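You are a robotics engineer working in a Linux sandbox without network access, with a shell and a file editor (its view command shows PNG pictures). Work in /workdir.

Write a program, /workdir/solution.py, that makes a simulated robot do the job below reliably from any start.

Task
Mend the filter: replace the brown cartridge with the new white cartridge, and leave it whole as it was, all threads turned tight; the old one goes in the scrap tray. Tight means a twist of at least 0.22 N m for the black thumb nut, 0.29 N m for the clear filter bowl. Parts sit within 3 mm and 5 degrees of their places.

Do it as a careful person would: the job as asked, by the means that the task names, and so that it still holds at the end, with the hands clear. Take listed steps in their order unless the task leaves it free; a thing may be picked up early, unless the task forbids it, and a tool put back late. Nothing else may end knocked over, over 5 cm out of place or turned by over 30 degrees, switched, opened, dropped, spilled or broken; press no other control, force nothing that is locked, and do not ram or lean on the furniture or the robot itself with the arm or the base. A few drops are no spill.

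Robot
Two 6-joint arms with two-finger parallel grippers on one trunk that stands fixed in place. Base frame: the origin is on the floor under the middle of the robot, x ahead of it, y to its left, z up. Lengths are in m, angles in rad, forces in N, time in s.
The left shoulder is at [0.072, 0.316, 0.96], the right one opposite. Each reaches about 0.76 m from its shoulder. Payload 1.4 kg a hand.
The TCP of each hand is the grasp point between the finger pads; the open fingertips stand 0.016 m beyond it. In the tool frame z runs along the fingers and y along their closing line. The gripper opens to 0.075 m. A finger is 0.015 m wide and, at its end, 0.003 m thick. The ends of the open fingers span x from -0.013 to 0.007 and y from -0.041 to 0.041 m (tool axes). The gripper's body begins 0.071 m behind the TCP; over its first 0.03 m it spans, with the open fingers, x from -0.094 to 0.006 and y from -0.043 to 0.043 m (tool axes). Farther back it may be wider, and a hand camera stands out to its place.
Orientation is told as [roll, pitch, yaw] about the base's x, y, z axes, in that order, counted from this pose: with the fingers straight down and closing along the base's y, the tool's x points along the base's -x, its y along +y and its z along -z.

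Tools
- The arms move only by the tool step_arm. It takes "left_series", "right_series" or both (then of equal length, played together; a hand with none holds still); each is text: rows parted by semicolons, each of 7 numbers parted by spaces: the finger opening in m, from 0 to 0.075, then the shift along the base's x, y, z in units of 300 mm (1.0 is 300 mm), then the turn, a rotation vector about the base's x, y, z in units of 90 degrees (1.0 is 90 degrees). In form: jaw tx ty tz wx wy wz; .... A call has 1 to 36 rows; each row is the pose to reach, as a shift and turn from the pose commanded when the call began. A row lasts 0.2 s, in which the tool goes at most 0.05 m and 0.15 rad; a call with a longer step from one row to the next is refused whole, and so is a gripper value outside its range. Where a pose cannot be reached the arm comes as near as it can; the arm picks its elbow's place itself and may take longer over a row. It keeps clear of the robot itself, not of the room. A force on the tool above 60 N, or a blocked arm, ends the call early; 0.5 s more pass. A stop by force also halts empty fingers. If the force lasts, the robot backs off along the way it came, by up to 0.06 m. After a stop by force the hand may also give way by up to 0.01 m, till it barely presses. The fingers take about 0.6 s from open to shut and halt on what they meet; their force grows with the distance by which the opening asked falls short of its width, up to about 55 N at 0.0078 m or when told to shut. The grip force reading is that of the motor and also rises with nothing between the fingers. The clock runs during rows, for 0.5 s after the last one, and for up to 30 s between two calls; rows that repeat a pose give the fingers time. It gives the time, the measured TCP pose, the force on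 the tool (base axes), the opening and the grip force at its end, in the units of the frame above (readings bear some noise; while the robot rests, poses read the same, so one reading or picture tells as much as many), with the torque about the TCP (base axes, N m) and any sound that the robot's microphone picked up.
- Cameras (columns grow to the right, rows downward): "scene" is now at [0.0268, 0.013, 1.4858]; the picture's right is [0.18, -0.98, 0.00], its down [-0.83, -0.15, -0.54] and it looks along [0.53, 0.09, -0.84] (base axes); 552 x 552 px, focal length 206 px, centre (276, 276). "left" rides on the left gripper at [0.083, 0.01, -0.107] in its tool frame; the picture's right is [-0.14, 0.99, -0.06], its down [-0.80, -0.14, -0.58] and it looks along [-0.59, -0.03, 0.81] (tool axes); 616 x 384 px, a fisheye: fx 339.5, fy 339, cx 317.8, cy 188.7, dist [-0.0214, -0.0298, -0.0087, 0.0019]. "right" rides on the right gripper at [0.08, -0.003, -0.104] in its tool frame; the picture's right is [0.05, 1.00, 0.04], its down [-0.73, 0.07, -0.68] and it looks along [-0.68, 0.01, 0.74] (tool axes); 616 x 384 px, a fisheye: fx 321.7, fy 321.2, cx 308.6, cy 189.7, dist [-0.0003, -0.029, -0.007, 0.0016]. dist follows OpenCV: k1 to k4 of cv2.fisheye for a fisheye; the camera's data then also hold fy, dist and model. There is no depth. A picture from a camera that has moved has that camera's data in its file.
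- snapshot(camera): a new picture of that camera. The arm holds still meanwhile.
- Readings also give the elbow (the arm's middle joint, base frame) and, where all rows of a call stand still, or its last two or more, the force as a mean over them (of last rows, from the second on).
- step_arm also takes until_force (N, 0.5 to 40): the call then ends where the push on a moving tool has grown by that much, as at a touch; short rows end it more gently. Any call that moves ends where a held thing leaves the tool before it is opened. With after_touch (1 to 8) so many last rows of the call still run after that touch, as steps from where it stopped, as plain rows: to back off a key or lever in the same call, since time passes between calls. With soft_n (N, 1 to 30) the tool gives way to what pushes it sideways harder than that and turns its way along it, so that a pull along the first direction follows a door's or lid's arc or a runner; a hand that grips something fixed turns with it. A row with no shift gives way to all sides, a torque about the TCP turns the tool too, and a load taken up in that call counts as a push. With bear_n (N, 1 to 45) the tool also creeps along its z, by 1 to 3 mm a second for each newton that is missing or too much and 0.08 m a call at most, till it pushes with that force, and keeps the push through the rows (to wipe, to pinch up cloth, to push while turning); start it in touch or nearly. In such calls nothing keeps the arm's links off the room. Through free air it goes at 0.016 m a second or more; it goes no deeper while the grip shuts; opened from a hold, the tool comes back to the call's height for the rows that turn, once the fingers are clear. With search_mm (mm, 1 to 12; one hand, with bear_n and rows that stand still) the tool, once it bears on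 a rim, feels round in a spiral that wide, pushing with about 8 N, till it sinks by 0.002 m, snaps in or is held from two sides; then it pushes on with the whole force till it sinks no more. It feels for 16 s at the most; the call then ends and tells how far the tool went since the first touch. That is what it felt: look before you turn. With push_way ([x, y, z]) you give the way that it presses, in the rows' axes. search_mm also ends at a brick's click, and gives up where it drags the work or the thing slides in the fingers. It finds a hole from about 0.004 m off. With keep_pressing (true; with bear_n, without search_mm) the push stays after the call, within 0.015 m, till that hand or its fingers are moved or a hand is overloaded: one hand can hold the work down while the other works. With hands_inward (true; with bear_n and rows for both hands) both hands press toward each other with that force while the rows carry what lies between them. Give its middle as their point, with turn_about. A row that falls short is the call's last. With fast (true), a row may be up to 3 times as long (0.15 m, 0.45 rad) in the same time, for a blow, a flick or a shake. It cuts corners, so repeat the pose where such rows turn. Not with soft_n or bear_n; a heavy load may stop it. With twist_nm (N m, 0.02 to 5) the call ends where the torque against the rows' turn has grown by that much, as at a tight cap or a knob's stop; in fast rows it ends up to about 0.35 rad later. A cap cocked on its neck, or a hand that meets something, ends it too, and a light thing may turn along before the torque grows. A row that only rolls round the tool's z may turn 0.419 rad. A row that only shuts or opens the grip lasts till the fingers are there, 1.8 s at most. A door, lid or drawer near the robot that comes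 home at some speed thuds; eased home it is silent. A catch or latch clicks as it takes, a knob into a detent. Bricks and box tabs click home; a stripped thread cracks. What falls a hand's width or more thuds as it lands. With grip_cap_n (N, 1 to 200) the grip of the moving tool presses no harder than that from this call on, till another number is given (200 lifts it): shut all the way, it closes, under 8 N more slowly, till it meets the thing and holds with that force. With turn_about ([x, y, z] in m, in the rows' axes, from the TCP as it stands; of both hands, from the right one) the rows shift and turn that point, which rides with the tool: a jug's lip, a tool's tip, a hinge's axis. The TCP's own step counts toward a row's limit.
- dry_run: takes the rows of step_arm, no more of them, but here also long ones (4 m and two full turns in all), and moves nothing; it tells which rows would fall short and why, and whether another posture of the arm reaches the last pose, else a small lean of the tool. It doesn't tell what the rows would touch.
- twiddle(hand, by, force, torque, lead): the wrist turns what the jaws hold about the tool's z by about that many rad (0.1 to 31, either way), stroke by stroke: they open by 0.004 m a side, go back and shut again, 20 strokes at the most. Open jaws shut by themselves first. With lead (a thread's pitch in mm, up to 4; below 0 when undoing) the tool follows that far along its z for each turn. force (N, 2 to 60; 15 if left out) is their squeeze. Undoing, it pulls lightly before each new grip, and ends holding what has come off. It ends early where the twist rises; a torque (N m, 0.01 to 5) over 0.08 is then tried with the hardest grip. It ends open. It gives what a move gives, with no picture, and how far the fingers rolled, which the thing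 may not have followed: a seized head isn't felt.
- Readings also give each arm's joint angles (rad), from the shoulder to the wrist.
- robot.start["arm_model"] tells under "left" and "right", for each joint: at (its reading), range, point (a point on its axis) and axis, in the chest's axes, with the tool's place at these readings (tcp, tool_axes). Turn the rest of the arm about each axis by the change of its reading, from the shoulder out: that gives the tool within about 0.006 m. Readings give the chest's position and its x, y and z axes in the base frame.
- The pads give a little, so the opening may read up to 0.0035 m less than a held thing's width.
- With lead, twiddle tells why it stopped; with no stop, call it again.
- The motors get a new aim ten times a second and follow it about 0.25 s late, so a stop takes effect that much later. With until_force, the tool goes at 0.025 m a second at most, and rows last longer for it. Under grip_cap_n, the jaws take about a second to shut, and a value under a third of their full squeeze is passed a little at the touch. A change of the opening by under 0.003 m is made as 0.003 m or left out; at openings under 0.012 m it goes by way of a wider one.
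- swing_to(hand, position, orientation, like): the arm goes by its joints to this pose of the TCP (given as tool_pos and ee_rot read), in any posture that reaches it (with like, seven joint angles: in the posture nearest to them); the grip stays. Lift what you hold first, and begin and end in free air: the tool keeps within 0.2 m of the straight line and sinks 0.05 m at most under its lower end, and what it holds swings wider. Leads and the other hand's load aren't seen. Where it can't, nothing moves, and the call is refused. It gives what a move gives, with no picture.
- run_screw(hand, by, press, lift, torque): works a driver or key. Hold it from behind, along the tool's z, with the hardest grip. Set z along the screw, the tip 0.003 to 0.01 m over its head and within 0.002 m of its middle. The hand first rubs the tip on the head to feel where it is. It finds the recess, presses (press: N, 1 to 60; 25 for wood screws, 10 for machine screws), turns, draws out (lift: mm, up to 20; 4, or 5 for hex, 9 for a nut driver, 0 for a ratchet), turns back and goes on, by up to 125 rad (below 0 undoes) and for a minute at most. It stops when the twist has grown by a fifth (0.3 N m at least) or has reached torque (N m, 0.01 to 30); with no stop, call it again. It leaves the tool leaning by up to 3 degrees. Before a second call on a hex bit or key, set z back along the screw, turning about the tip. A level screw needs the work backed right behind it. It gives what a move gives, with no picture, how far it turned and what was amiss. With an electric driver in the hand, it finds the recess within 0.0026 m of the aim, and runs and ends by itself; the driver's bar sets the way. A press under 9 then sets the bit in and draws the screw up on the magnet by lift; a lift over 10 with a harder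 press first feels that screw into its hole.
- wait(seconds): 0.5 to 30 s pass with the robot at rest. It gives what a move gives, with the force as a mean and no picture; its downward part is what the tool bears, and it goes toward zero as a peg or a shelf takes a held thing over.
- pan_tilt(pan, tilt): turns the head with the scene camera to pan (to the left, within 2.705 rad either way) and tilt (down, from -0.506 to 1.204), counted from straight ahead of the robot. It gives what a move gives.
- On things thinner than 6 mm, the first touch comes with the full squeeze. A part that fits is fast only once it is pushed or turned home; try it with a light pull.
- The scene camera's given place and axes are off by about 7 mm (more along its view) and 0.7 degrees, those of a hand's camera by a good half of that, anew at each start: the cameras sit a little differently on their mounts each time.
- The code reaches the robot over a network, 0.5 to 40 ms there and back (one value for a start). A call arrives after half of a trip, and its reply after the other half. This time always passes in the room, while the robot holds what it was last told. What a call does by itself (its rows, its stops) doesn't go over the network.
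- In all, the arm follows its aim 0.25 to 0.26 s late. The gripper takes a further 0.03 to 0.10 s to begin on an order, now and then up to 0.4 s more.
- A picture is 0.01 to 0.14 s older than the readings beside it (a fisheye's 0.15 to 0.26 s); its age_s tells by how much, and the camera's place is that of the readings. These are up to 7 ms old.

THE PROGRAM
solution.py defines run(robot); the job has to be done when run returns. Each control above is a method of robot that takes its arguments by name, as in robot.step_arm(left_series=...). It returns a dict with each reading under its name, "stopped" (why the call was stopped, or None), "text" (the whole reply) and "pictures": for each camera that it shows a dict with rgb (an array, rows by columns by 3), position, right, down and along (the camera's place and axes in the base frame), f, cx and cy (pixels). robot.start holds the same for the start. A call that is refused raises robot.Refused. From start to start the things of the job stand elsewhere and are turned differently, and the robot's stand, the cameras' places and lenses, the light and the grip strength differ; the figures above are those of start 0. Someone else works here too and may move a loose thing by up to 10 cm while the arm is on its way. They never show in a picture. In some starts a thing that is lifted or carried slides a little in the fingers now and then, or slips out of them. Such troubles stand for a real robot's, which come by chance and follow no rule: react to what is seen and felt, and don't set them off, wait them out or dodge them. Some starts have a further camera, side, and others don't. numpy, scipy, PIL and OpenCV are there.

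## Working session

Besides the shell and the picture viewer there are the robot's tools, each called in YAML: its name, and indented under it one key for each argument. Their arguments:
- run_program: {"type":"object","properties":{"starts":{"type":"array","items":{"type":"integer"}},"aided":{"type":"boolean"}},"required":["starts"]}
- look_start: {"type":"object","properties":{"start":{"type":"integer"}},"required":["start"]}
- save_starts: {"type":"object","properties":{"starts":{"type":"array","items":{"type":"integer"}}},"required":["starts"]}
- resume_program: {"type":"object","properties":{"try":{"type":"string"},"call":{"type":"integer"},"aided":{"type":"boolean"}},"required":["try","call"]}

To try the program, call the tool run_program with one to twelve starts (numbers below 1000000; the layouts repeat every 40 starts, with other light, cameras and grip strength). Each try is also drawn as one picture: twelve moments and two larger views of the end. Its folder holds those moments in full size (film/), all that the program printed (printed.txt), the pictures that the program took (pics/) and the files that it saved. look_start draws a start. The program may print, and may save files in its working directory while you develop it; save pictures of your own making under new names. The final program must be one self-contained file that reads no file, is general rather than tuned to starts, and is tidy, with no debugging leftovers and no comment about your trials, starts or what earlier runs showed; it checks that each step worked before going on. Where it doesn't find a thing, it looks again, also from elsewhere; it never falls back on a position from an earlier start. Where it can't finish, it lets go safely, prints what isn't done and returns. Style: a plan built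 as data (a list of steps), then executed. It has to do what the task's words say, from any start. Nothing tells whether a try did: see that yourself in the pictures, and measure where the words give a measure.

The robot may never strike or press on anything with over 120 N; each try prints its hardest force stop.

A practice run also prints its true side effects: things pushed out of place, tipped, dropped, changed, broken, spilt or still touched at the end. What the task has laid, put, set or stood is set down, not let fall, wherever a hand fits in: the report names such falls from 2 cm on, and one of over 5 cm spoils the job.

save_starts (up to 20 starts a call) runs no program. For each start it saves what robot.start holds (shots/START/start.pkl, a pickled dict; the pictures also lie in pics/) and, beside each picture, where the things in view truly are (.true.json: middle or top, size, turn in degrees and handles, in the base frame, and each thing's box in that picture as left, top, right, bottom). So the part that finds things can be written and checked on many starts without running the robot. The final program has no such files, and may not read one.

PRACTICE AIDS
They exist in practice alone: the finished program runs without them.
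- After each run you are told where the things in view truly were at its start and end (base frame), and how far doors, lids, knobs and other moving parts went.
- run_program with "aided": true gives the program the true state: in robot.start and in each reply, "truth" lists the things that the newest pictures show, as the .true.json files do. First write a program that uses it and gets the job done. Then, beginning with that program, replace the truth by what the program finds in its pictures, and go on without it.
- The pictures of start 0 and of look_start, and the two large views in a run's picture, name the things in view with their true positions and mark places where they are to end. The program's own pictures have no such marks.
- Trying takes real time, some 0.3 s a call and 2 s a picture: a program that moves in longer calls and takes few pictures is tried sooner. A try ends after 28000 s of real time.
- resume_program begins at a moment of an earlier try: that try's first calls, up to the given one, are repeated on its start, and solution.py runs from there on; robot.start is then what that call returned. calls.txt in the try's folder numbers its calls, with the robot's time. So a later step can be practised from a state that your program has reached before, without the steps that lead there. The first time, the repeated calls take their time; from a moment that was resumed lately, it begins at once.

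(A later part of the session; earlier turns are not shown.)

```bash
cd /workdir && cat src/c_belief.py src/e_arm.py src/g_room.py
```

```text
# --------------------------------------------------------------------------
# What is known of the arms and the parts: one Kalman filter over all of it
# --------------------------------------------------------------------------

# How a real arm may differ from its readings: a first guess and its spread.
ARM_ERRORS = {
    "zero": (0.0, [0.015, 0.02, 0.025, 0.04, 0.03, 0.04]),
    "sag": (0.0, [1e-6, 0.002, 0.003, 0.02, 0.02, 1e-6]),
    "backlash": ([0.002, 0.0, 0.0, 0.002, 0.002, 0.004], 0.002),
    "wrist": (0.0, [0.002] * 3 + [0.015] * 3),
    "mount": (0.0, [0.0025, 0.0025, 0.0055, 0.004, 0.004, 0.004]),
    "play": (0.0, [0.0015, 0.0015, 0.002, 0.003, 0.002, 0.003]),
}

Posture = namedtuple("Posture", "joints sense gap")  # sense: the way that each joint last moved


def seat(six):
    """A part's pose from its shift, its lean about x and y, and its yaw."""
    return frame(turn([six[3], six[4], 0]) @ turn(UP * six[5]), six[:3])


def unseat(pose):
    axis = np.cross(UP, pose[:3, 2])
    lean = unit(axis) * np.arctan2(norm(axis), pose[2, 2])
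    return np.r_[pose[:3, 3], lean[:2], heading(turn(-lean) @ pose[:3, 0])]


class Belief:
    """Each part hangs on a parent: the table, another part or a hand."""

    def __init__(self, chains):
        self.chains = chains
        self.postures, self.mounts, self.slots = {}, {}, {}
        self.parents = {name: "table" for name in SHAPES if name != "ports"}
        sizes = {"table": 1, "size": 1, "home": 6, **{name: 6 for name in self.parents},
                 **{(side, error): 6 for side in chains for error in ARM_ERRORS}}
        for (key, size), end in zip(sizes.items(), np.cumsum(list(sizes.values()))):
            self.slots[key] = np.arange(end - size, end)
        self.mean, self.cov = np.zeros(end), np.zeros((end, end))
        self.reset("table", 0.74, 0.01)
        self.reset("size", 1.0, 0.03)
        for side in chains:
            for error, (mean, spread) in ARM_ERRORS.items():
                self.reset((side, error), mean, spread)

    def get(self, key, state=None):
        return (self.mean if state is None else state)[self.slots[key]]

    @property
    def table(self):
        return self.get("table")[0]

    @property
    def size(self):
        return self.get("size")[0]

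    def reset(self, key, mean, spread, which=slice(None)):
        slot = self.slots[key][which]
        self.mean[slot] = mean
        self.cov[slot, :] = self.cov[:, slot] = 0
        self.cov[slot, slot] = np.square(spread)

    def loosen(self, key, spread):
        self.cov[self.slots[key], self.slots[key]] += np.square(spread)

    def put(self, name, parent, mean, spread):
        self.parents[name] = parent
        self.reset(name, mean, spread)

    def adopt(self, fit):
        self.mean, self.cov = fit.mean.copy(), fit.cov.copy()

    def moved(self, side, posture):
        """Take new readings; the play that was seen at the last ones fades with the way."""
        if side in self.postures:
            way = np.abs(posture.joints - self.postures[side].joints)
            turned = np.abs(posture.sense - self.postures[side].sense)
            kept = np.exp(-0.01 - way / 0.6 - way.max() / 2 - 0.15 * turned)
            slot = self.slots[side, "play"]
            self.mean[slot] *= kept
            self.cov[slot, :] *= kept[:, None]
            self.cov[:, slot] *= kept
            self.loosen((side, "play"), ARM_ERRORS["play"][1] * np.sqrt(1 - kept ** 2))
        self.postures[side] = posture

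    def tool(self, side, state=None, joints=None, sense=None):
        """Where a tool truly is at its readings, or would be at others."""
        chain = self.chains[side]
        joints = self.postures[side].joints if joints is None else joints
        sense = self.postures[side].sense if sense is None else sense
        zero, sag, backlash, wrist, _, play = (self.get((side, error), state) for error in ARM_ERRORS)
        true = joints + zero + sag * chain.weight_torques(joints) - backlash * sense + play
        return chain.forward(true) @ nudge(wrist)

    def camera(self, side, state=None):
        return self.tool(side, state) @ self.mount(side, state)

    def mount(self, side, state=None):
        return self.mounts[side] @ nudge(self.get((side, "mount"), state))

    def pose(self, name, state=None):
        """The pose of a part, or of the frame that a parent gives to its parts."""
        if name == "table":
            return frame(EYE, UP * self.get("table", state))
        if name in self.chains:
            return self.tool(name, state) @ frame(FINGERS_DOWN)
        name = "head" if name == "ports" else name
        parent, six = self.parents[name], self.get(name, state)
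        if parent in self.parents:
            six[:3] *= self.get("size", state)
        return self.pose(parent, state) @ seat(six)

    def point(self, name, height=0.0):
        """The point on a part's axis at a nominal height over its foot."""
        return apply(self.pose(name), UP * height * self.size)

    def middle(self, name):
        return self.point(name, length(name) / 2)

    def borne_by(self, parent):
        """All the parts that hang on a parent, also by way of others."""
        children = [name for name in SHAPES if self.parents.get(name, "head") == parent]
        return [name for child in children for name in (child, *self.borne_by(child))]

    def lineage(self, name):
        """The slots on which a pose depends."""
        if name in self.chains:
            return {(name, error) for error in ARM_ERRORS}
        name = "head" if name == "ports" else name
        return {"table"} if name == "table" else {name, "size"} | self.lineage(self.parents[name])

    def slope(self, function, keys, state):
        """A function's value and its derivative by the state."""
        value = function(state)
        slope = np.zeros(value.shape + state.shape)
        for index in np.concatenate([self.slots[key] for key in keys]):
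            near = state.copy()
            near[index] += 1e-6
            slope[..., index] = (function(near) - value) / 1e-6
        return value, slope

    def hang(self, name, parent):
        """Give a part a new parent, leaving it where it is."""
        def relative(state):
            return unseat(inverse(self.pose(parent, state)) @ self.pose(name, state))

        value, slope = self.slope(relative, self.lineage(name) | self.lineage(parent), self.mean)
        change = np.eye(len(self.mean))
        change[self.slots[name]] = slope
        self.mean[self.slots[name]], self.parents[name] = value, parent
        self.cov = change @ self.cov @ change.T

    def mark_home(self):
        """Keep where the filter stands, so that it shares in all that is learnt later."""
        change = np.eye(len(self.mean))
        change[self.slots["home"]] = change[self.slots["head"]]
        self.mean, self.cov = change @ self.mean, change @ self.cov @ change.T

    @property
    def home(self):
        return self.pose("table") @ seat(self.get("home"))

    def posterior(self, state, slopes, errors, weights):
        """Mean and covariance, given measurements that were linearised at state."""
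        weighted = slopes.T * weights
        cov = np.linalg.solve(np.eye(len(state)) + self.cov @ weighted @ slopes, self.cov)
        return self.mean + cov @ weighted @ (errors + slopes @ (state - self.mean)), (cov + cov.T) / 2

    def measure(self, function, keys, measured, spread):
        value, slope = self.slope(function, keys, self.mean)
        weights = np.ones(len(value)) / np.square(spread)
        self.mean, self.cov = self.posterior(self.mean, slope, measured - value, weights)


# --------------------------------------------------------------------------
# Moving the soft arms
# --------------------------------------------------------------------------

TRAIL = np.array([0.0055, 0.018, 0.014, 0.010, 0.011, 0.0115])  # friction keeps a joint so far behind its aim
STIFFNESS = np.array([80.0, 80.0, 80.0, 10.0, 10.0, 10.0])
NEGLIGIBLE = np.array([0.0015, 0.0015, 0.002, 0.002, 0.003, 0.005])
SLUGGISH = np.array([0.0, 0.0, 0.0, 0.5, 0.5, 0.5])  # the wrist follows later, by so much of a row
MOST_ROWS = 36
ROW_UNITS = np.repeat([0.3, np.pi / 2], 3)
NO_LOAD = np.zeros(6)
PULL = np.r_[UP, 0, 0, 0]  # a load of one newton upward


class Arm:
    """One arm: its readings, what it was last told, and the aims that take it along a path."""

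    def __init__(self, start, side, belief):
        self.side, self.belief, self.chain = side, belief, belief.chains[side]
        self.joints = np.array(start[f"{side}_joint angles"])[JOINTS]
        self.sense, self.bias, self.trail = np.zeros(6), np.zeros(6), TRAIL.copy()
        self.read(start)
        self.aim, self.jaw = self.joints, self.gap
        self.burden, self.pictures = NO_LOAD, 0
        self.shunned = []  # postures in which the present step has met trouble
        belief.mounts[side] = inverse(self.chain.forward(self.joints)) @ Picture(start["pictures"][side]).pose

    def read(self, reply):
        rotation = Rotation.from_euler("xyz", reply[f"{self.side}_ee_rot"]).as_matrix() @ FINGERS_DOWN
        joints = np.array(reply[f"{self.side}_joint angles"])[JOINTS]
        weights = np.repeat([4.0, 1.0], 3)  # of the pose's readings against the joints'
        error = weights * offset(self.chain.forward(joints), frame(rotation, reply[f"{self.side}_tool_pos"]))
        slope = weights[:, None] * self.chain.jacobian(joints)
        self.pass_through(joints + np.linalg.solve(slope.T @ slope + np.eye(6), slope.T @ error))
        self.gap = float(np.clip(reply[f"{self.side}_finger_gap"], 0, OPEN))
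        self.belief.moved(self.side, Posture(self.joints, self.sense, self.gap))

    def pass_through(self, joints):
        self.sense = np.clip(self.sense + (joints - self.joints) / 0.003, -1, 1)
        self.joints = joints

    @property
    def pose(self):
        return self.belief.tool(self.side)

    @property
    def spread(self):
        """How wide the fingers are, or are about to be."""
        return max(self.gap, self.jaw)

    @property
    def part(self):
        """The part in this hand, or None."""
        return next(iter(self.belief.borne_by(self.side)), None)

    @property
    def tip(self):
        """The foot of that part, or else the TCP, in the tool's axes."""
        return apply(inverse(self.pose), self.belief.point(self.part)) if self.part else np.zeros(3)

    def solve(self, pose, near=None):
        """The readings at which the tool would truly be at a pose, or None."""
        joints = self.chain.solve(pose, near)
        for _ in range(2):
            if joints is not None:
                sense = np.clip(self.sense + (joints - self.joints) / 0.003, -1, 1)
                error = inverse(self.belief.tool(self.side, None, joints, sense)) @ self.chain.forward(joints)
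                joints = self.chain.solve(pose @ error, joints)
        return joints

    def stretch_to(self, pose, near=None):
        """The same, with the tool tipped outward about its tip where the arm is at the end of its reach."""
        tip = apply(pose, self.tip)
        for angle in np.arange(0, 0.16, 0.015):
            joints = self.solve(spun(pose, tip, angle, unit(np.cross(tip - self.chain.base, UP))), near)
            if joints is not None and joints[3] < self.chain.high[3] - 0.04:
                return joints
        raise Trouble(f"the {self.side} hand cannot reach {np.round(tip, 3)}")

    def path(self, poses):
        path = [self.joints]
        for pose in poses:
            path.append(self.stretch_to(pose, path[-1]))
        return path[1:]

    def give(self, joints, load):
        """How far the joints give while the tool exerts a force and a torque."""
        return self.chain.jacobian(joints).T @ load / STIFFNESS

    def aims(self, path, load=NO_LOAD):
        """Aims that lead the joints along a path, against their friction and a load."""
        aims, at = [], self.joints
        for joints, following in zip(path, path[1:] + path[-1:]):
            driven = np.abs(joints - at) > NEGLIGIBLE
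            lead = self.bias + driven * np.sign(joints - at) * self.trail + SLUGGISH * (following - joints)
            aims.append(joints + lead + self.give(joints, load + self.burden))
            at = np.where(driven, joints, at)
        return aims

    def learn(self, sense):
        """Take from a move through free air how far the joints trail, and what a load adds."""
        surprise = self.aim - self.joints - self.bias - sense * self.trail - self.give(self.joints, self.burden)
        if self.burden.any():
            per_newton = self.give(self.joints, PULL) * np.abs(sense)
            more = 0.7 * surprise @ per_newton / (per_newton @ per_newton + 1e-5)
            self.burden = PULL * np.clip(self.burden[2] + more, 2, 14)
            surprise = surprise - more * per_newton
        surprise = np.clip(surprise, -0.01, 0.01) * np.abs(sense)
        self.bias += 0.25 * surprise
        self.trail = np.clip(self.trail + 0.15 * surprise * sense, 0.4 * TRAIL, 1.8 * TRAIL)


class Rig:
    """The robot with both arms; every reply updates their readings."""

    def __init__(self, robot):
        self.robot = robot
        self.belief = Belief({side: Chain(robot.start, side) for side in ("left", "right")})
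        self.left, self.right = (Arm(robot.start, side, self.belief) for side in ("left", "right"))
        self.reply = robot.start
        self.bench = self.station = None
        self.lost, self.overviews = {"head", "new"}, 0

    def other(self, arm):
        return self.right if arm is self.left else self.left

    def call(self, control, **arguments):
        try:
            self.reply = getattr(self.robot, control)(**arguments)
        except self.robot.Refused as refusal:
            raise Trouble(f"{control} was refused: {refusal}") from refusal
        self.left.read(self.reply)
        self.right.read(self.reply)
        return self.reply

    def play(self, arm, aims, jaws=None, **options):
        """Give an arm its aims and finger openings, cut into rows that are short enough."""
        aims = np.clip(aims, arm.chain.low + 0.01, arm.chain.high - 0.01)
        poses, rows = [arm.chain.forward(aim) for aim in (arm.aim, *aims)], []
        for start, end, jaw in zip(poses, poses[1:], jaws or [arm.jaw] * len(aims)):
            way = offset(start, end) / (3 if options.get("fast") else 1)
            count = int(max(norm(way[:3]) / 0.048, norm(way[3:]) / 0.147)) + 1
            rows += [(jaw, between(start, end, (k + 1) / count)) for k in range(count)]
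        arm.jaw = rows[-1][0]
        self.send(arm, poses[0], rows, options)
        arm.aim = aims[-1]

    def send(self, arm, start, rows, options, second_chance=True):
        series = ";".join(" ".join(f"{value:.6f}" for value in (jaw, *offset(start, pose) / ROW_UNITS))
                          for jaw, pose in rows[:MOST_ROWS])
        reply = self.call("step_arm", **{f"{arm.side}_series": series}, **options)
        short = re.search(r"out of reach.*?row (\d+)", reply["text"])
        if reply["stopped"]:
            arm.aim = arm.joints
            raise Trouble(reply["stopped"])
        if short:
            self.halt(arm)
            if not second_chance:
                raise Trouble(f"the {arm.side} arm has fallen short")
            self.send(arm, arm.chain.forward(arm.aim), rows[int(short[1]) - 1:], options, False)
        elif rows[MOST_ROWS:]:
            self.send(arm, rows[MOST_ROWS - 1][1], rows[MOST_ROWS:], options)

    def halt(self, arm):
        """Tell an arm to be where it is, so that its aim is known again."""
        position, orientation, like = (self.reply[f"{arm.side}_{reading}"]
                                       for reading in ("tool_pos", "ee_rot", "joint angles"))
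        arm.aim = arm.joints
        self.call("swing_to", hand=arm.side, position=position, orientation=orientation, like=like)

    def follow(self, arm, path, load=NO_LOAD, rest=0):
        """Take an arm along a path of joint readings; tell which way each joint was driven last."""
        aims = arm.aims(path, load)
        for joints in path[:-1]:
            arm.pass_through(joints)
        self.play(arm, aims + aims[-1:] * rest)
        return np.round((aims[-1] - path[-1] - arm.bias - arm.give(path[-1], load + arm.burden)) / arm.trail)

    def glide(self, arm, pose, stride=0.03, load=NO_LOAD, rest=0):
        """Take a tool straight to a pose, so far in each row."""
        start = arm.pose
        way = offset(start, pose)
        count = int(max(norm(way[:3]) / stride, norm(way[3:]) / 0.12)) + 1
        return self.follow(arm, arm.path([between(start, pose, (k + 1) / count) for k in range(count)]), load, rest)

    def reach(self, arm, pose, within=0.004, stride=0.03):
        """Go through free air to a pose, come to rest, and correct what friction has left."""
        for count in range(6):
            arm.learn(self.glide(arm, pose, stride, rest=3))
            miss = norm((apply(pose, arm.tip) - apply(arm.pose, arm.tip)) * [1, 1, 0.4])
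            if miss < within + 0.00015 * count:
                return
            if count > 1 and miss > within + 0.007:
                raise Trouble(f"something is in the {arm.side} hand's way")

    def relax(self, arm, load=NO_LOAD):
        """Have an arm that touches something exert no more than a load."""
        self.follow(arm, [arm.joints], load)

    def set_jaw(self, arm, gap, force=200):
        self.play(arm, [arm.aim], [min(gap, OPEN)], grip_cap_n=force)


# --------------------------------------------------------------------------
# Keeping clear of things
# --------------------------------------------------------------------------

# Spheres (x, y, z, radius) that fill a finger, the rest of a hand, and the parts.
FINGER_SPHERES = np.array([[0.0, 0.002, 0.01, 0.007], [-0.003, 0.004, -0.01, 0.009], [-0.02, 0.004, -0.012, 0.009],
                           *([x, 0.008, -0.032, 0.012] for x in (-0.005, -0.037)),
                           *([x, 0.012, -0.057, 0.015] for x in (-0.008, -0.035, -0.062, -0.09))])
HAND_SPHERES = np.array([*([x, y, -0.08, 0.019] for x in (-0.01, -0.044, -0.078) for y in (-0.027, 0.0, 0.027)),
                         *([-0.044, 0.0, z, 0.033] for z in (-0.115, -0.145, -0.175)),
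                         [0.02, 0.0, -0.124, 0.014], [0.055, 0.0, -0.124, 0.014]])
CAMERA_SPHERE = [[0.0, 0.0, -0.013, 0.021]]
WRIST = np.array([-0.044, 0.0, -0.166])
CARTRIDGE_SPHERES = [[0, 0, 0.016, 0.022], [0, 0, 0.044, 0.023]]
PART_SPHERES = {
    "head": [*([x, y, 0.016, 0.018] for x in (-0.015, 0.015) for y in (-0.02, 0.02)),
             [0, 0, 0.08, 0.008], [0, 0, 0.106, 0.008]],
    "ports": [[side * x, 0, 0.0165, radius] for side in (1, -1) for x, radius in ((0.041, 0.018), (0.057, 0.014))],
    "old": CARTRIDGE_SPHERES,
    "new": CARTRIDGE_SPHERES,
    "nut": [[0, 0, 0.009, 0.015]],
    "bowl": [[0, 0, z, 0.032] for z in (0.022, 0.047, 0.073)],
}
ROOMY = 0.025  # a clearance that needs no thought
STRAIGHT_ELBOW = 0.38
PARKED = np.array([0.0, -0.7, 1.7, 0.57, 1.57, 0.0])  # high up, out of the scene camera's view of the table


def placed_spheres(pose, spheres):
    spheres = np.reshape(spheres, (-1, 4))
    return np.c_[apply(pose, spheres[:, :3]), spheres[:, 3]]


def part_spheres(belief, name):
    return placed_spheres(belief.pose(name), PART_SPHERES[name])


def arm_spheres(arm, joints, gap, held=()):
    """Those of the hand, then two for the wrist and six each for the forearm and the upper arm."""
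    _, points, axes = arm.chain.links(joints)
    tool = arm.belief.tool(arm.side, None, joints)
    fingers = [(FINGER_SPHERES + [0, gap / 2, 0, 0]) * [1, side, 1, 1] for side in (1, -1)]
    hand = np.vstack([*fingers, HAND_SPHERES, placed_spheres(arm.belief.mounts[arm.side], CAMERA_SPHERE), *held])
    wrist = apply(tool, WRIST)
    elbow = points[2] + 0.05 * np.cross(unit(points[3] - points[2]), axes[2])
    outward = unit(axes[4] * (axes[4] @ (points[4] - points[5])))
    links = [(wrist + 0.055 * outward, wrist + 0.085 * outward, 2), (points[3], elbow, 6), (points[2], points[1], 6)]
    return np.vstack([placed_spheres(tool, hand)] + [np.linspace([*a, 0.04], [*b, 0.04], n) for a, b, n in links])


def bulk(arm):
    return arm_spheres(arm, arm.joints, arm.gap)


def gap_between(spheres, others):
    return (norm(spheres[:, None, :3] - others[:, :3]) - spheres[:, 3:] - others[:, 3]).min()


def cover(picture, spheres):
    """Mark in a picture what some spheres hide."""
    spheres = placed_spheres(inverse(picture.pose), spheres)
    around = np.vstack([EYE, -EYE, unit(np.mgrid[-1:2:2, -1:2:2, -1:2:2].reshape(3, -1).T)])
    for *centre, radius in spheres[spheres[:, 2] > 2 * spheres[:, 3]]:
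        pixels = picture.pixels(centre + around * (radius + 0.03 * centre[2]))
        cv2.fillConvexPoly(picture.covered, cv2.convexHull(pixels.astype(np.int32)), 1)


class Obstacles:
    """All that one arm, with what it holds, has to keep clear of."""

    def __init__(self, rig, arm, ignore=()):
        belief, other = rig.belief, rig.other(arm)
        self.arm, self.bench, self.table = arm, rig.bench, belief.table
        self.bodies = [] if other in ignore else [bulk(other)]
        self.held = []
        for name in SHAPES:
            if name in belief.borne_by(arm.side):
                self.held.append(placed_spheres(inverse(arm.pose), part_spheres(belief, name)))
            elif name not in ignore:
                self.bodies.append(part_spheres(belief, name))

    def clearances(self, joints, gap):
        """The arm's distance from each obstacle."""
        spheres, upper_arm = np.split(arm_spheres(self.arm, joints, gap, self.held), [-6])
        x, y, z, radius = spheres.T
        height = z - self.table
        blocks = [(-1, height),
                  (look_up(self.bench.from_tray, spheres) - 0.01, height - TRAY_RIM),
                  (look_up(self.bench.from_mat, spheres), height - MAT_TOP),
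                  (look_up(self.bench.from_leaflet, spheres) + 0.25 * height - 0.01, height - LEAFLET_HEIGHT),
                  (look_up(self.bench.from_walls, spheres), -1),
                  (np.maximum(x - PLATE[0], np.abs(y) - PLATE[1]) - 0.018, z - PLATE[2] - 0.023)]
        return np.array([(np.maximum(beside, above) - radius).min() for beside, above in blocks]
                        + [gap_between(spheres, body) for body in self.bodies] + [gap_between(spheres[:-8], upper_arm)])

    def strain(self, poses, gap):
        """How near some tool poses come to the joints' limits and to obstacles; 1 and more is too near."""
        worst, joints = 0.0, None
        for pose in poses:
            joints = self.arm.solve(pose, joints)
            if joints is None:
                return np.inf
            spare = np.r_[joints - self.arm.chain.low, self.arm.chain.high - joints, joints[2] - STRAIGHT_ELBOW]
            nearness = np.r_[1.2 - spare / 0.25, 1 - self.clearances(joints, gap)[1:] / ROOMY,
                             [0.9 - norm(joints - posture) for posture in self.arm.shunned]]
            worst = max(worst, norm(np.maximum(nearness, 0)) + 0.02 * joints[5] ** 2)
        return worst

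    def route(self, goal):
        """Joint readings from where the arm is to a goal, lifted over what stands between."""
        arm, stride = self.arm, 0.07 if self.held else 0.12
        needed = np.minimum(ROOMY, np.minimum(*(self.clearances(end, arm.spread) for end in (arm.joints, goal))))
        routes = []
        for lift in (0.0, 0.02, 0.05, 0.09, 0.14, 0.22):
            floor = min(arm.chain.forward(end)[2, 3] for end in (arm.joints, goal)) + lift
            corners = [arm.joints, self.raised(arm.joints, floor), self.raised(goal, floor), goal]
            path = [joints for a, b in zip(corners, corners[1:])
                    for joints in np.linspace(a, b, int(np.ceil(np.abs(b - a).max() / stride)) + 1)[1:]] or [goal]
            lack = max((needed - self.clearances(joints, arm.spread)).max() for joints in path)
            if lack < 0.003:
                return path
            routes.append((lack, path))
        lack, path = min(routes, key=lambda route: route[0])
        if lack > ROOMY - 0.005:
            raise Trouble(f"the {arm.side} arm finds no free way")
        return path

    def raised(self, joints, height):
        """The posture lifted to a height, with the tool tipped outward as far as it has to be."""
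        pose, _, axes = self.arm.chain.links(joints)
        for pitch in np.arange(0, 1.2, 0.15) if height > pose[2, 3] else ():
            higher = self.arm.chain.solve(frame(turn(-pitch * axes[1]) @ pose[:3, :3], [*pose[:2, 3], height]), joints)
            if higher is not None and higher[2] > STRAIGHT_ELBOW:
                return higher
        return joints


def travel(rig, arm, pose):
    """Take a tool to a pose by a way that is clear, and come to rest."""
    arm.learn(rig.follow(arm, Obstacles(rig, arm).route(arm.stretch_to(pose)), rest=3))


def is_parked(arm):
    return np.abs(arm.joints - PARKED).max() < 0.1


def park(rig, arm):
    if not is_parked(arm):
        rig.follow(arm, Obstacles(rig, arm).route(PARKED))
```

```bash
cd /workdir && cat src/h_plan.py src/b_model.py && cat trace.py build.py sub.py
```

```text
# --------------------------------------------------------------------------
# Choosing grips and places
# --------------------------------------------------------------------------

# height: of the TCP over the part's foot; beyond: how far past the TCP the fingers hold it
Grip = namedtuple("Grip", "height width opening force beyond", defaults=(0.0,))
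GRIPS = {
    "head": Grip(0.105, 0.0548, OPEN, 40),  # the whole filter, by its bowl
    "bowl": Grip(0.078, 0.0548, 0.072, 35),
    "nut": Grip(0.019, 0.0266, 0.044, 35, 0.01),
    "old": Grip(0.048, 0.0378, 0.062, 20),
    "new": Grip(0.046, 0.0378, 0.062, 20),
}
# length: from tight to free; squeeze: how far the fingers are told inside the part while it only has to run
Thread = namedtuple("Thread", "pitch length squeeze torque")
THREADS = {"nut": Thread(0.00125, 0.0078, 0.002, 0.52), "bowl": Thread(0.003, 0.009, 0.0009, 0.65)}
GRIP_LINE = np.array([-0.003, 0.0, 0.0])  # the middle of the pads, from the TCP
SEATS = {"bowl": 0.0334, "nut": 0.1027, "old": 0.0446, "new": 0.0446}  # over the head's foot
PORT_OPENING = 0.036
FAR = 0.6  # from an arm's base; farther out, its hand has to be pitched too much for fine work
ROD_TIP = 0.1137
NUT_TOP = 0.118
YAWS = np.linspace(-1.8, 1.8, 13)  # of a hand, from its arm's bearing


def grip_pose(point, yaw, pitch=0.0):
    axes = pointing(yaw, pitch)
    return frame(axes, point - axes @ GRIP_LINE)


def backed(pose, distance):
    return shifted(pose, -distance * pose[:3, 2])


def hand_on(belief, name, pose, yaw, pitch=0.0):
    """The grip on a part that has a pose, with the fingertips clear of the table."""
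    grip = GRIPS[name]
    point = apply(pose, UP * (grip.height - grip.beyond) * belief.size)
    point[2] = max(point[2], belief.table + 0.0185 + 0.005 * abs(pitch) - grip.beyond)
    return backed(grip_pose(point, yaw, pitch), grip.beyond)


def resting(belief, name, rotation, spot):
    """The pose of a part that is turned any way and touches the ground under its middle."""
    rise, radius = abs(rotation[2, 2]), max(solid.radius for solid in SHAPES[name])
    height = length(name) / 2 * rise + radius * norm(rotation[:2, 2])
    return frame(rotation, spot + (UP * height - rotation[:, 2] * length(name) / 2) * belief.size)


def stretch(arm, points):
    return norm(points[..., :2] - arm.chain.base[:2])


def bearing(arm, point):
    return heading(point[:2] - arm.chain.base[:2])


def slant_side(rig, head):
    """The side of the ports on which the right arm stands: 1 for their right, -1 for their left."""
    return np.sign(wrapped(bearing(rig.right, head[:3, 3]) - heading(head[:3, 0])))


def port_pose(rig, head):
    """The grip on the port along the head's x, leaning away so that the other hand can turn above it."""
    port = head[:3, 0]
    slant = turn(port * np.radians(30) * slant_side(rig, head)) @ UP
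    axes = np.array([-port, np.cross(slant, port), -slant]).T @ turn([0, np.radians(20), 0])
    return frame(axes, apply(head, np.array([0.059, 0, 0.0165]) * rig.belief.size) - axes @ [-0.002, 0, 0.009])


def sweep(rig, head):
    """The yaws between which the left hand can turn over the head while the right one holds it."""
    middle = wrapped(heading(head[:3, 0]) + 1.78 * slant_side(rig, head))
    return middle - 0.9, min(middle + 0.9, bearing(rig.left, head[:3, 3]) + 1.8)


def easiest(choices, strain, what, drawback):
    """The choice with the least of both drawback and strain; the latter takes long to reckon."""
    drawbacks = [drawback(choice) for choice in choices] if callable(drawback) else drawback
    least, best = 3.0, None
    for index in np.argsort(drawbacks, kind="stable"):
        if drawbacks[index] < least and (cost := np.hypot(drawbacks[index], strain(choices[index]))) < least:
            least, best = cost, choices[index]
    if best is None:
        raise Trouble(f"there is no room for {what}")
    return best


def short_of(wanted, values):
    return np.maximum(0.0, 1 - values / wanted)


def free_spots(rig, arm, margin):
    """Places on the bare table that a hand may reach from above."""
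    spots = GRID[::3, ::3].reshape(-1, 2)
    spots = spots[(rig.bench.bare(spots) > margin) & (np.abs(stretch(arm, spots) - 0.37) < 0.14)]
    return np.c_[spots, np.full(len(spots), rig.belief.table)]


def holder_points(rig, head):
    """Points along the right arm when it holds the head."""
    tips, camera, wrist = apply(port_pose(rig, head), [[0, 0, 0], rig.belief.mounts["right"][:3, 3], WRIST])
    return [tips, camera, *np.linspace(wrist, rig.right.chain.base, 7)]


def parking_drawbacks(rig, spots, head, others):
    """How ill some places suit a loose part: it is to stand near the head, but clear of it and of other points."""
    def distance(points):
        return norm(spots[:, None, :2] - np.array(points)[:, :2]).min(1)

    ports = apply(head, np.linspace([-0.05, 0, 0], [0.05, 0, 0], 5))
    return norm(np.stack([1.5 * short_of(0.15, look_up(rig.bench.from_edges, spots)),
                          1.5 * short_of(0.07, rig.bench.bare(spots)),
                          4 * short_of(0.1, look_up(rig.bench.from_walls, spots)),
                          3 * short_of(0.12, distance([head[:3, 3], *others])),
                          25 * short_of(0.072, distance([*ports, *others])),
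                          np.maximum(0, stretch(rig.left, spots) - 0.48) / 0.04,
                          1.2 * np.maximum(0, unit(head[:3, 3] - spots) @ level(bearing(rig.right, head[:3, 3]))),
                          3 * norm(spots - head[:3, 3])], -1))


def choose_station(rig):
    """Where and how to stand the head so that both hands can work on it, with room for its parts beside it."""
    left, right = (Obstacles(rig, arm, [rig.other(arm), *SHAPES]) for arm in (rig.left, rig.right))
    bench, now, spots = rig.bench, rig.belief.point("head"), free_spots(rig, rig.left, 0.045)

    def drawback(head):
        spot, holder = head[:3, 3], holder_points(rig, head)
        for_nut = spots[parking_drawbacks(rig, spots, head, holder).argmin()]
        return norm(np.r_[2 * short_of(0.11, look_up(bench.from_edges, spot)),
                          short_of(0.1, bench.bare(spot)),
                          4 * short_of(0.05, bench.bare(apply(head, [[-0.06, 0, 0], [0.06, 0, 0]])).min()),
                          3 * short_of(1.8, np.ptp(sweep(rig, head))),
                          max(0, stretch(rig.right, spot) - 0.6) / 0.1,
                          1.5 * max(0, parking_drawbacks(rig, spots, head, [*holder, for_nut]).min() - 0.6),
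                          2 * norm(spot - now)])

    def strain(head):
        spot, hold, (first, last) = head[:3, 3], port_pose(rig, head), sweep(rig, head)
        turning = [grip_pose(spot + UP * 0.135, yaw) for yaw in np.linspace(first, last - 0.2, 5)]
        return np.hypot(right.strain([hold, backed(hold, 0.06)], PORT_OPENING),
                        left.strain(turning + [grip_pose(spot + UP * 0.21, last - 0.2)], OPEN))

    heads = [frame(turn(UP * (bearing(rig.right, spot) + lag)), spot)
             for spot in spots[stretch(rig.right, spots) < 0.71] for lag in (-2.05, -1.8, 1.8, 2.05)]
    return easiest(heads, strain, "working on the filter", drawback)


def choose_parking(rig, arm, name):
    """A place for a loose part; the bowl leaves the best one to the nut."""
    belief, obstacles = rig.belief, Obstacles(rig, arm, [name])
    head, spots = belief.pose("head"), free_spots(rig, arm, 0.04)
    others = [belief.middle(other) for other, parent in belief.parents.items() if parent == "table" and other != name]
    if name in THREADS:
        others += holder_points(rig, head)
    if name == "bowl" and belief.parents["nut"] == "head":
        others.append(choose_parking(rig, arm, "nut"))
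    obstacles.held = []

    def strain(spot):
        hands = [hand_on(belief, name, frame(EYE, spot), bearing(arm, spot) + yaw) for yaw in YAWS[2::4]]
        return min(obstacles.strain([hand, backed(hand, 0.06)], GRIPS[name].opening) for hand in hands)

    return easiest(spots, strain, f"setting the {TITLES[name]} down", parking_drawbacks(rig, spots, head, others))


def over_head(belief, name, foot):
    return name != "head" and norm((foot - belief.point("head"))[:2]) < 0.02


def lift_needed(belief, name, foot):
    """How far a part with its foot at a point has to rise before it can go sideways."""
    if over_head(belief, name, foot):
        return belief.point("head", NUT_TOP if name == "bowl" else ROD_TIP)[2] + 0.012 - foot[2]
    return 0.018


def choose_grip(rig, arm, name, goal):
    """The yaw and pitch at which to take a part so that it can be brought to a goal as well."""
    belief, grip = rig.belief, GRIPS[name]
    ends = [belief.pose(name), goal]

    @lru_cache(None)
    def strain_at(end, yaw, pitch):
        foot = ends[end][:3, 3]
        whole = "head" if over_head(belief, name, foot) else name
        hand = hand_on(belief, name, ends[end], bearing(arm, foot) + yaw, pitch)
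        poses = [hand, backed(hand, 0.05), shifted(hand, UP * lift_needed(belief, name, foot))]
        return Obstacles(rig, arm, [name, whole, *belief.borne_by(whole)]).strain(poses, grip.opening)

    def strain(choice):
        yaw, pitch = choice
        start, end = (heading(pose[:3, 0]) - bearing(arm, pose[:3, 3]) for pose in ends)
        later = [yaw + wrapped(end - start)] if name == "head" else YAWS
        return np.hypot(strain_at(0, yaw, pitch), min(2.0, *(strain_at(1, each, pitch) for each in later)))

    choices = [(yaw, pitch) for yaw in YAWS for pitch in np.arange(0, 1.0, 0.15)]
    yaw, pitch = easiest(choices, strain, f"taking the {TITLES[name]}",
                         lambda choice: 1.5 * choice[1] + (name in THREADS and choice[1] > 0))
    return bearing(arm, belief.point(name)) + yaw, pitch


def carrying(arm, name, pose, yaw=None):
    """The tool pose that brings a held part to a pose, or to the same turned so that the hand has a yaw."""
    tool = pose @ inverse(arm.belief.pose(name)) @ arm.pose
    return tool if yaw is None else spun(tool, pose[:3, 3], yaw - yaw_of(tool))


def choose_yaw(rig, arm, name, goal):
    """The hand's yaw for bringing a held part to a goal; only for the head is it not free."""
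    belief, foot = rig.belief, goal[:3, 3]
    if name == "head":
        return None
    obstacles = Obstacles(rig, arm, ["head", *belief.borne_by("head")] if over_head(belief, name, foot) else [])

    def strain(yaw):
        hand = carrying(arm, name, goal, yaw)
        return obstacles.strain([shifted(hand, UP * (lift_needed(belief, name, foot) + 0.01)), backed(hand, 0.05)],
                                GRIPS[name].opening)

    def drawback(yaw):
        """A part that is left lying is best taken up again when its top points at the arm."""
        axis = turn(UP * (yaw - yaw_of(carrying(arm, name, goal)))) @ goal[:3, 2]
        return 0.1 * abs(yaw - yaw_of(arm.pose)) + 0.5 * (norm(axis[:2]) + axis @ level(bearing(arm, foot)))

    return easiest(bearing(arm, foot) + YAWS, strain, f"placing the {TITLES[name]}", drawback)


# --------------------------------------------------------------------------
# Shapes of the parts (in m at nominal size, z from each part's foot)
# --------------------------------------------------------------------------

NOTHING, BRASS, BLUE, BLACK, BROWN, WHITE, GLASS = range(7)
ALONG_PORTS = frame(np.array([[0.0, 0, 1], [1, 0, 0], [0, 1, 0]]), [0, 0, 0.016])

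# A round or six-sided prism along the z of its own frame.
Solid = namedtuple("Solid", "colour radius low high bore sides frame", defaults=(0.0, 0, np.eye(4)))


def cartridge(colour):
    return [Solid(BLUE, 0.0193, 0.0, 0.0051, 0.007), Solid(colour, 0.0192, 0.0051, 0.053),
            Solid(BLUE, 0.0193, 0.053, 0.0581, 0.007)]


SHAPES = {
    "head": [Solid(BRASS, 0.0343, 0.0, 0.0331), Solid(BLACK, 0.027, 0.0331, 0.0334), Solid(BRASS, 0.0221, 0.0334, 0.0446),
             Solid(WHITE, 0.0051, 0.0446, 0.1015), Solid(BRASS, 0.003, 0.1015, 0.1137)],
    "ports": [Solid(BRASS, 0.0179, 0.032, 0.0484, 0, 6, ALONG_PORTS),
              Solid(BRASS, 0.0179, -0.0484, -0.032, 0, 6, ALONG_PORTS),
              Solid(BRASS, 0.0122, 0.0484, 0.0644, 0, 0, ALONG_PORTS),
              Solid(BRASS, 0.0122, -0.0644, -0.0484, 0, 0, ALONG_PORTS)],
    "old": cartridge(BROWN),
    "new": cartridge(WHITE),
    "nut": [Solid(BLACK, 0.009, 0.0, 0.0039), Solid(BLACK, 0.0133, 0.0039, 0.0143, 0.004)],
    "bowl": [Solid(BLUE, 0.0283, 0.0, 0.015, 0.0245), Solid(GLASS, 0.0279, 0.015, 0.093)],
}
TITLES = {"head": "filter", "old": "brown cartridge", "new": "white cartridge", "nut": "thumb nut", "bowl": "bowl"}

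# The outline of a finger as its hand's camera sees it (tool axes, y from the pad).
FINGER_BACK = np.array([[0.0055, 0.0029, 0.0165], [0.0058, 0.0075, -0.0109],
                        [0.0063, 0.0230, -0.0489], [0.0064, 0.0244, -0.0565]])
FINGER_PAD = np.array([[0.0055, 0.0, 0.0165], [-0.0055, 0.0, 0.0165],
                       [-0.0263, 0.0005, -0.0075], [-0.0491, 0.0023, -0.0325]])
FINGER_ROOT = np.array([[x, y, z] for x in (0.007, -0.1) for y in (0.0, 0.024) for z in (-0.05, -0.068)])
RAIL = np.array([[x, y, z] for x in (0.009, -0.1) for y in (-0.045, 0.0, 0.045) for z in (-0.056, -0.09)])

Edges = namedtuple("Edges", "owner points tangents")


def length(name):
    return SHAPES[name][-1].high


def line_samples(start, end, spacing):
    count = max(1, int(round(norm(end - start) / spacing)))
    steps = (np.arange(count)[:, None] + 0.5) / count
    return start + steps * (end - start), np.tile(unit(end - start), (count, 1))


def solid_edges(solid, eye, spacing):
    """Points and tangents on a solid's rims and on its outline as seen from eye."""
    pieces = []
    if solid.sides:
        angles = np.arange(solid.sides + 1) * 2 * np.pi / solid.sides
    else:
        eye = apply(inverse(solid.frame), eye)
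        reach = norm(eye[:2])
        angles = heading(eye) + np.arccos(min(1.0, solid.radius / reach)) * np.array([-1, 1])
    corners = solid.radius * np.c_[np.cos(angles), np.sin(angles), 0 * angles]
    for corner in corners[:solid.sides or 2]:
        pieces.append(line_samples(corner + UP * solid.low, corner + UP * solid.high, spacing))
    for height in () if solid.colour == GLASS else (solid.low, solid.high):
        if solid.sides:
            pieces += [line_samples(a + UP * height, b + UP * height, spacing) for a, b in zip(corners, corners[1:])]
            continue
        for radius in filter(None, (solid.radius, solid.bore)):
            around = np.linspace(0, 2 * np.pi, max(8, int(2 * np.pi * radius / spacing)), endpoint=False)
            ring = np.c_[np.cos(around), np.sin(around), 0 * around]
            pieces.append((ring * radius + UP * height, np.cross(UP, ring)))
    points, tangents = map(np.vstack, zip(*pieces))
    return apply(solid.frame, points), tangents @ solid.frame[:3, :3].T


def solid_hits(solid, eye, rays):
    """How far along each ray from eye the solid is met, inf where it is not."""
    eye, rays = apply(inverse(solid.frame), eye), rays @ solid.frame[:3, :3] + 1e-12
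    nearest = np.full(len(rays), np.inf)
    angles = (np.arange(solid.sides) + 0.5) * 2 * np.pi / max(solid.sides, 1)
    normals = np.c_[np.cos(angles), np.sin(angles)]
    apothem = solid.radius * np.cos(np.pi / solid.sides) if solid.sides else solid.radius

    def width(at):
        return (at[:, :2] @ normals.T).max(1) if solid.sides else norm(at[:, :2])

    depths = [(height - eye[2]) / rays[:, 2] for height in (solid.low, solid.high)]
    depths += [(apothem - eye[:2] @ normal) / (rays[:, :2] @ normal) for normal in normals]
    if not solid.sides:
        a, b = (rays[:, :2] ** 2).sum(1), rays[:, :2] @ eye[:2]
        for radius, side in ((solid.radius, -1), (solid.bore, 1)):
            square = b * b - a * (eye[:2] @ eye[:2] - radius ** 2)
            depths.append(np.where(square > 0, (side * np.sqrt(np.abs(square)) - b) / a, -1))
    for depth in depths:
        at = eye + rays * depth[:, None]
        across = width(at)
        on = ((depth > 0) & (across <= apothem + 1e-7) & (across >= solid.bore - 1e-7)
              & (at[:, 2] >= solid.low - 1e-7) & (at[:, 2] <= solid.high + 1e-7))
        nearest = np.where(on, np.minimum(nearest, depth), nearest)
    return nearest


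def cast(placed, rays):
    """The depth and colour of what each ray meets; placed maps parts into the camera's axes."""
    depth, colour = np.full(len(rays), np.inf), np.full(len(rays), NOTHING)
    for name, pose in placed.items():
        back = np.linalg.inv(pose)
        for solid in SHAPES[name]:
            if solid.colour != GLASS:
                hit = solid_hits(solid, back[:3, 3], rays @ back[:3, :3].T)
                colour[hit < depth] = solid.colour
                depth = np.minimum(depth, hit)
    return depth, colour


def part_edges(names, placed, focal):
    """Those edges of some parts that no part hides, about three pixels apart."""
    found = []
    for owner, name in enumerate(names):
        pose = placed[name]
        eye = np.linalg.inv(pose)[:3, 3]
        for solid in SHAPES[name]:
            points, tangents = solid_edges(solid, eye, 3 * norm(eye) / focal)
            found.append((np.full(len(points), owner), points, tangents, apply(pose, points)))
    owner, points, tangents, seen = map(np.concatenate, zip(*found))
    visible = cast(placed, unit(seen))[0] > norm(seen) - 0.0012
    return Edges(owner[visible], points[visible], tangents[visible])


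def finger_points(points, side, gap):
    return (points + [0, gap / 2, 0]) * [1, side, 1]


def finger_edges(gap):
    lines = [finger_points(outline, side, gap) for side in (1, -1)
             for outline in (FINGER_BACK, FINGER_PAD[1:], np.array([FINGER_BACK[0], FINGER_PAD[0]]))]
    pieces = [line_samples(a, b, 0.0015) for line in lines for a, b in zip(line, line[1:])]
    points, tangents = map(np.vstack, zip(*pieces))
    return Edges(np.zeros(len(points), int), points, tangents)


def hand_mask(picture, tool, gap, grow):
    """The pixels that a gripper covers; tool is its pose in the camera's axes."""
    mask = np.zeros(picture.rgb.shape[:2], np.uint8)
    tip = np.vstack([FINGER_BACK[:2], FINGER_PAD[:3], FINGER_BACK[1] * [1, 0, 1]])
    wedge = np.vstack([FINGER_BACK[1:], FINGER_PAD[2:], FINGER_BACK[1:] * [1, 0, 1]])
    blocks = [finger_points(block, side, gap) for side in (1, -1) for block in (tip, wedge, FINGER_ROOT)]
    for block in blocks + [RAIL]:
        seen = apply(tool, (block[:, None] + block[None]).reshape(-1, 3) / 2)
        if seen[:, 2].min() > 0:
            cv2.fillConvexPoly(mask, cv2.convexHull(picture.pixels(seen).round().astype(np.int32)), 1)
    return cv2.dilate(mask, cv2.getStructuringElement(cv2.MORPH_ELLIPSE, (2 * grow + 1, 2 * grow + 1))) > 0


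# dev instrumentation
import base64,zlib
RIG=None
def dump_belief(B):
    d={k:v for k,v in vars(B).items() if k!='chains'};d['postures']={k:tuple(v) for k,v in d['postures'].items()};return deepcopy(d)
def save(rig,name,step):
    g={k:v for k,v in vars(rig).items() if k not in('robot','belief','left','right','reply','bench')}
    pickle.dump((rig.robot.n,dump_belief(rig.belief),[{k:v for k,v in vars(a).items() if k not in('belief','chain')} for a in (rig.left,rig.right)],g,rig.start0,step,None if rig.bench is None else {k:(v.astype('float16') if getattr(v,'ndim',0)==2 and v.dtype!=bool else v) for k,v in vars(rig.bench).items()}),open(name+'.pkl','wb'))
def newrig(robot):
    st=robot.start
    rig=Rig(robot);rig.start0=dict({k:v for k,v in st.items() if k not in('truth','text')},pictures={k:dict(v,rgb=np.zeros((4,4,3))) for k,v in st['pictures'].items()});return rig
def restore(robot,blob):
    n,d,A,g,st,step,b=pickle.loads(zlib.decompress(base64.b64decode(blob)));now=robot.start;robot.start=st;rig=newrig(robot);robot.n=n
    d['postures']={k:Posture(*v) for k,v in d['postures'].items()};vars(rig.belief).update(d);vars(rig).update(g)
    for a,v in zip((rig.left,rig.right),A): vars(a).update(v)
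    if b: rig.bench=Bench.__new__(Bench);vars(rig.bench).update({k:(v.astype('float32') if getattr(v,'dtype',0)==np.float16 else v) for k,v in b.items()})
    return rig,step
def P(*a): print('#%d t%.0f'%(RIG.robot.n,getattr(RIG.robot,'t',0)),*a)
def mm(v): return np.array2string(np.asarray(v)*1000,precision=1,floatmode='fixed').replace('  ',' ').replace('  ',' ')
def tru(names):
    T=RIG.robot.truth
    return ' | '.join(f"{k} {T[TN[k]]['centre']} y{T[TN[k]]['yaw']:.0f} t{T[TN[k]]['tilt']}" for k in names if TN.get(k) in T)
def overlay(B,pic,side,names,tag):
    o=Outline(B,pic,side,names,B.mean);u=o.pixels(o.state);k=2
    if not hasattr(pic,'im'): pic.im=cv2.resize((255*(pic.rgb[...,::-1]/255)**.75).astype('uint8'),None,fx=k,fy=k,interpolation=cv2.INTER_CUBIC);pic.row=0
    for p,kd in zip(u,o.kinds): cv2.circle(pic.im,(int(p[0]*k+k/2),int(p[1]*k+k/2)),1,[(0,255,0),(0,255,255),(0,0,255)][kd],-1)
    pic.row+=1;cv2.putText(pic.im,tag,(5,30+30*pic.row),0,1,(0,255,255),2);cv2.imwrite('fit%04d.jpg'%RIG.robot.n,pic.im)
def wrap(name):
    def deco(f):
        g=globals()[name];globals()[name]=lambda *a,**k:f(g,*a,**k)
    return deco
SC=[]
@wrap('fit_outline')
def _(g,*a,**k):
    f=g(*a,**k);SC.append('%.2f/%d'%(f.score,f.count));return f
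@wrap('recognise')
def _(g,B,pic,side,name):
    RIG.robot.note(kind='look',n=RIG.robot.n,side=side,name=name,belief=dump_belief(B));SC.clear()
    rel=lambda:apply(inverse(B.tool(side)),B.middle(name));r0=rel()
    ok=g(B,pic,side,name);names=[name,*B.borne_by(name)]
    P('  look',side[0],name,*SC,'' if ok else 'FAIL',mm(rel()-r0),*['%s%s'%(n,mm(B.get(n)[2:3] if n in THREADS else B.get(n)[:2])) for n in names[1:] if n!='ports'],
      *(['hand',mm(B.get(name)[:5]),'head',mm(unseat(inverse(frame(EYE,B.point('head')))@B.pose(name))[:5])] if B.parents[name] in B.chains else []),'||',tru([n for n in names if n!='old' or len(names)==1]))
    overlay(B,pic,side,names,name+' '+' '.join(SC));return ok
PIC=[None]
@wrap('take_picture')
def _(g,*a): PIC[0]=g(*a);return PIC[0]
@wrap('search')
def _(g,rig,arm,name):
    B=rig.belief;d=dump_belief(B);SC.clear();ok=g(rig,arm,name);RIG.robot.note(kind='search',n=RIG.robot.n,side=arm.side,name=name,belief=d)
    P('  search',arm.side[0],name,ok,len(SC),'first',SC[0],'top',*sorted(SC)[::-1][:4],B.parents[name],np.round(B.get(name),3),'||',tru([name]));overlay(B,PIC[0],arm.side,[name,*B.borne_by(name)],'search %s %s'%(name,max(SC)));return ok
def traced(step):
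    def f(*a):
        try: step.action(*a)
        except Exception as e:
            P('TROUBLE',repr(e),'<'.join(x.name for x in traceback.extract_tb(e.__traceback__)[:0:-1] if x.name!='_'),'||',tru(TN))
            if not isinstance(e,Trouble): traceback.print_exc(file=sys.stdout)
            save(RIG,'x%d'%RIG.robot.n,PLAN.index(step));raise
    return step._replace(action=f)
@wrap('stroke')
def _(g,rig,name,first,last,jaw,*a):
    R0=rig.right.pose;r=g(rig,name,first,last,jaw,*a);L=rig.left
    P('  stroke %s %.2f>%.2f jaw %.1f gap %.1f rise %.1f lag6 %.0f Tz %.2f'%(name,first,last,jaw*1e3,L.gap*1e3,r*1e3,(L.aim-L.joints)[5]*1e3,rig.reply['left_torque'][2]),'gf',rig.reply['left_gripper_force'],'off',mm((apply(L.pose,GRIP_LINE)-rig.belief.point('head'))[:2]),'R',mm(offset(R0,rig.right.pose)),mm([rig.right.gap]));return r
@wrap('locate_tray')
def _(g,rig,arm):
    t=rig.bench.tray;g(rig,arm);P('  tray',t,rig.bench.tray,'||',rig.robot.truth.get('scrap tray',{}).get('centre'))
LT=[0]
@wrap('twist')
def _(g,rig):
    r=g(rig);L=rig.left
    if LT[0]!=rig.robot.n and r>.15: P('  twist %.2f lag6 %.0f Tz %.2f yaw %.3f Ryaw %.3f'%(r,(L.aim-L.joints)[5]*1e3,rig.reply['left_torque'][2],yaw_of(L.pose),yaw_of(rig.right.pose)))
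    LT[0]=rig.robot.n;return r
def loud(n):
    @wrap(n)
    def _(g,*a,**k):
        r=g(*a,**k);P(' ',n,*[x for x in a if isinstance(x,str)],'->',unseat(r) if np.shape(r)==(4,4) else np.round(r,4) if r is not None and not isinstance(r,bool) else r);return r
for n in('choose_station','choose_parking','choose_grip','choose_yaw','lower','comes_off','take_stock','turn_up','lay_down','let_go_of_head','feel_down_rod'): loud(n)
_call=Rig.call
def call(self,control,**k):
    r=_call(self,control,**k)
    x=[l for l in r['text'].split('\n') if l.split(':')[0].split('_')[0] not in('t','left','right','chest position','chest axes','head pan, tilt') and 'joints allow' not in l]
    if x or r['stopped']: P('  TEXT',r['stopped'],x)
    return r
Rig.call=call
def main(robot):
    global RIG
    rig,first=restore(robot,BLOB) if 'BLOB' in globals() else (newrig(robot),0)
    RIG=rig;t0=time.time()
    for i,step in list(enumerate(PLAN))[first:globals().get('LAST',99)]:
        save(rig,'s%d'%i,i);P('STEP',i,step.title,'real %.0f cpu %.0f'%(time.time()-t0,time.process_time()),'size %.3f table %.4f'%(rig.belief.size,rig.belief.table))
        if 'HOOK' in globals(): HOOK(rig,i)
        if not attempt(rig,traced(step)): P('GAVE UP');give_up(rig,PLAN[i:]);return
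    save(rig,'s%d'%(i+1),i+1);P('DONE',tru(TN))
import sys,glob
def build(extra=(),out='solution.py',pat='src/[a-y]_*.py'):
    s=''.join(open(f).read() for f in sorted(glob.glob(pat)))
    for f in extra: s+='\n'+open(f).read()
    open(out,'w').write(s.rstrip()+'\n')
if __name__=='__main__': build(sys.argv[1:])
def sub(f,a,b,c=1):
    f=f if '/' in f or f.endswith('.py') else __import__('glob').glob('/workdir/src/%s_*.py'%f)[0]
    s=open(f).read();assert a in s,(f,a);assert c==0 or s.count(a)==1,(f,a,s.count(a));open(f,'w').write(s.replace(a,b))
```

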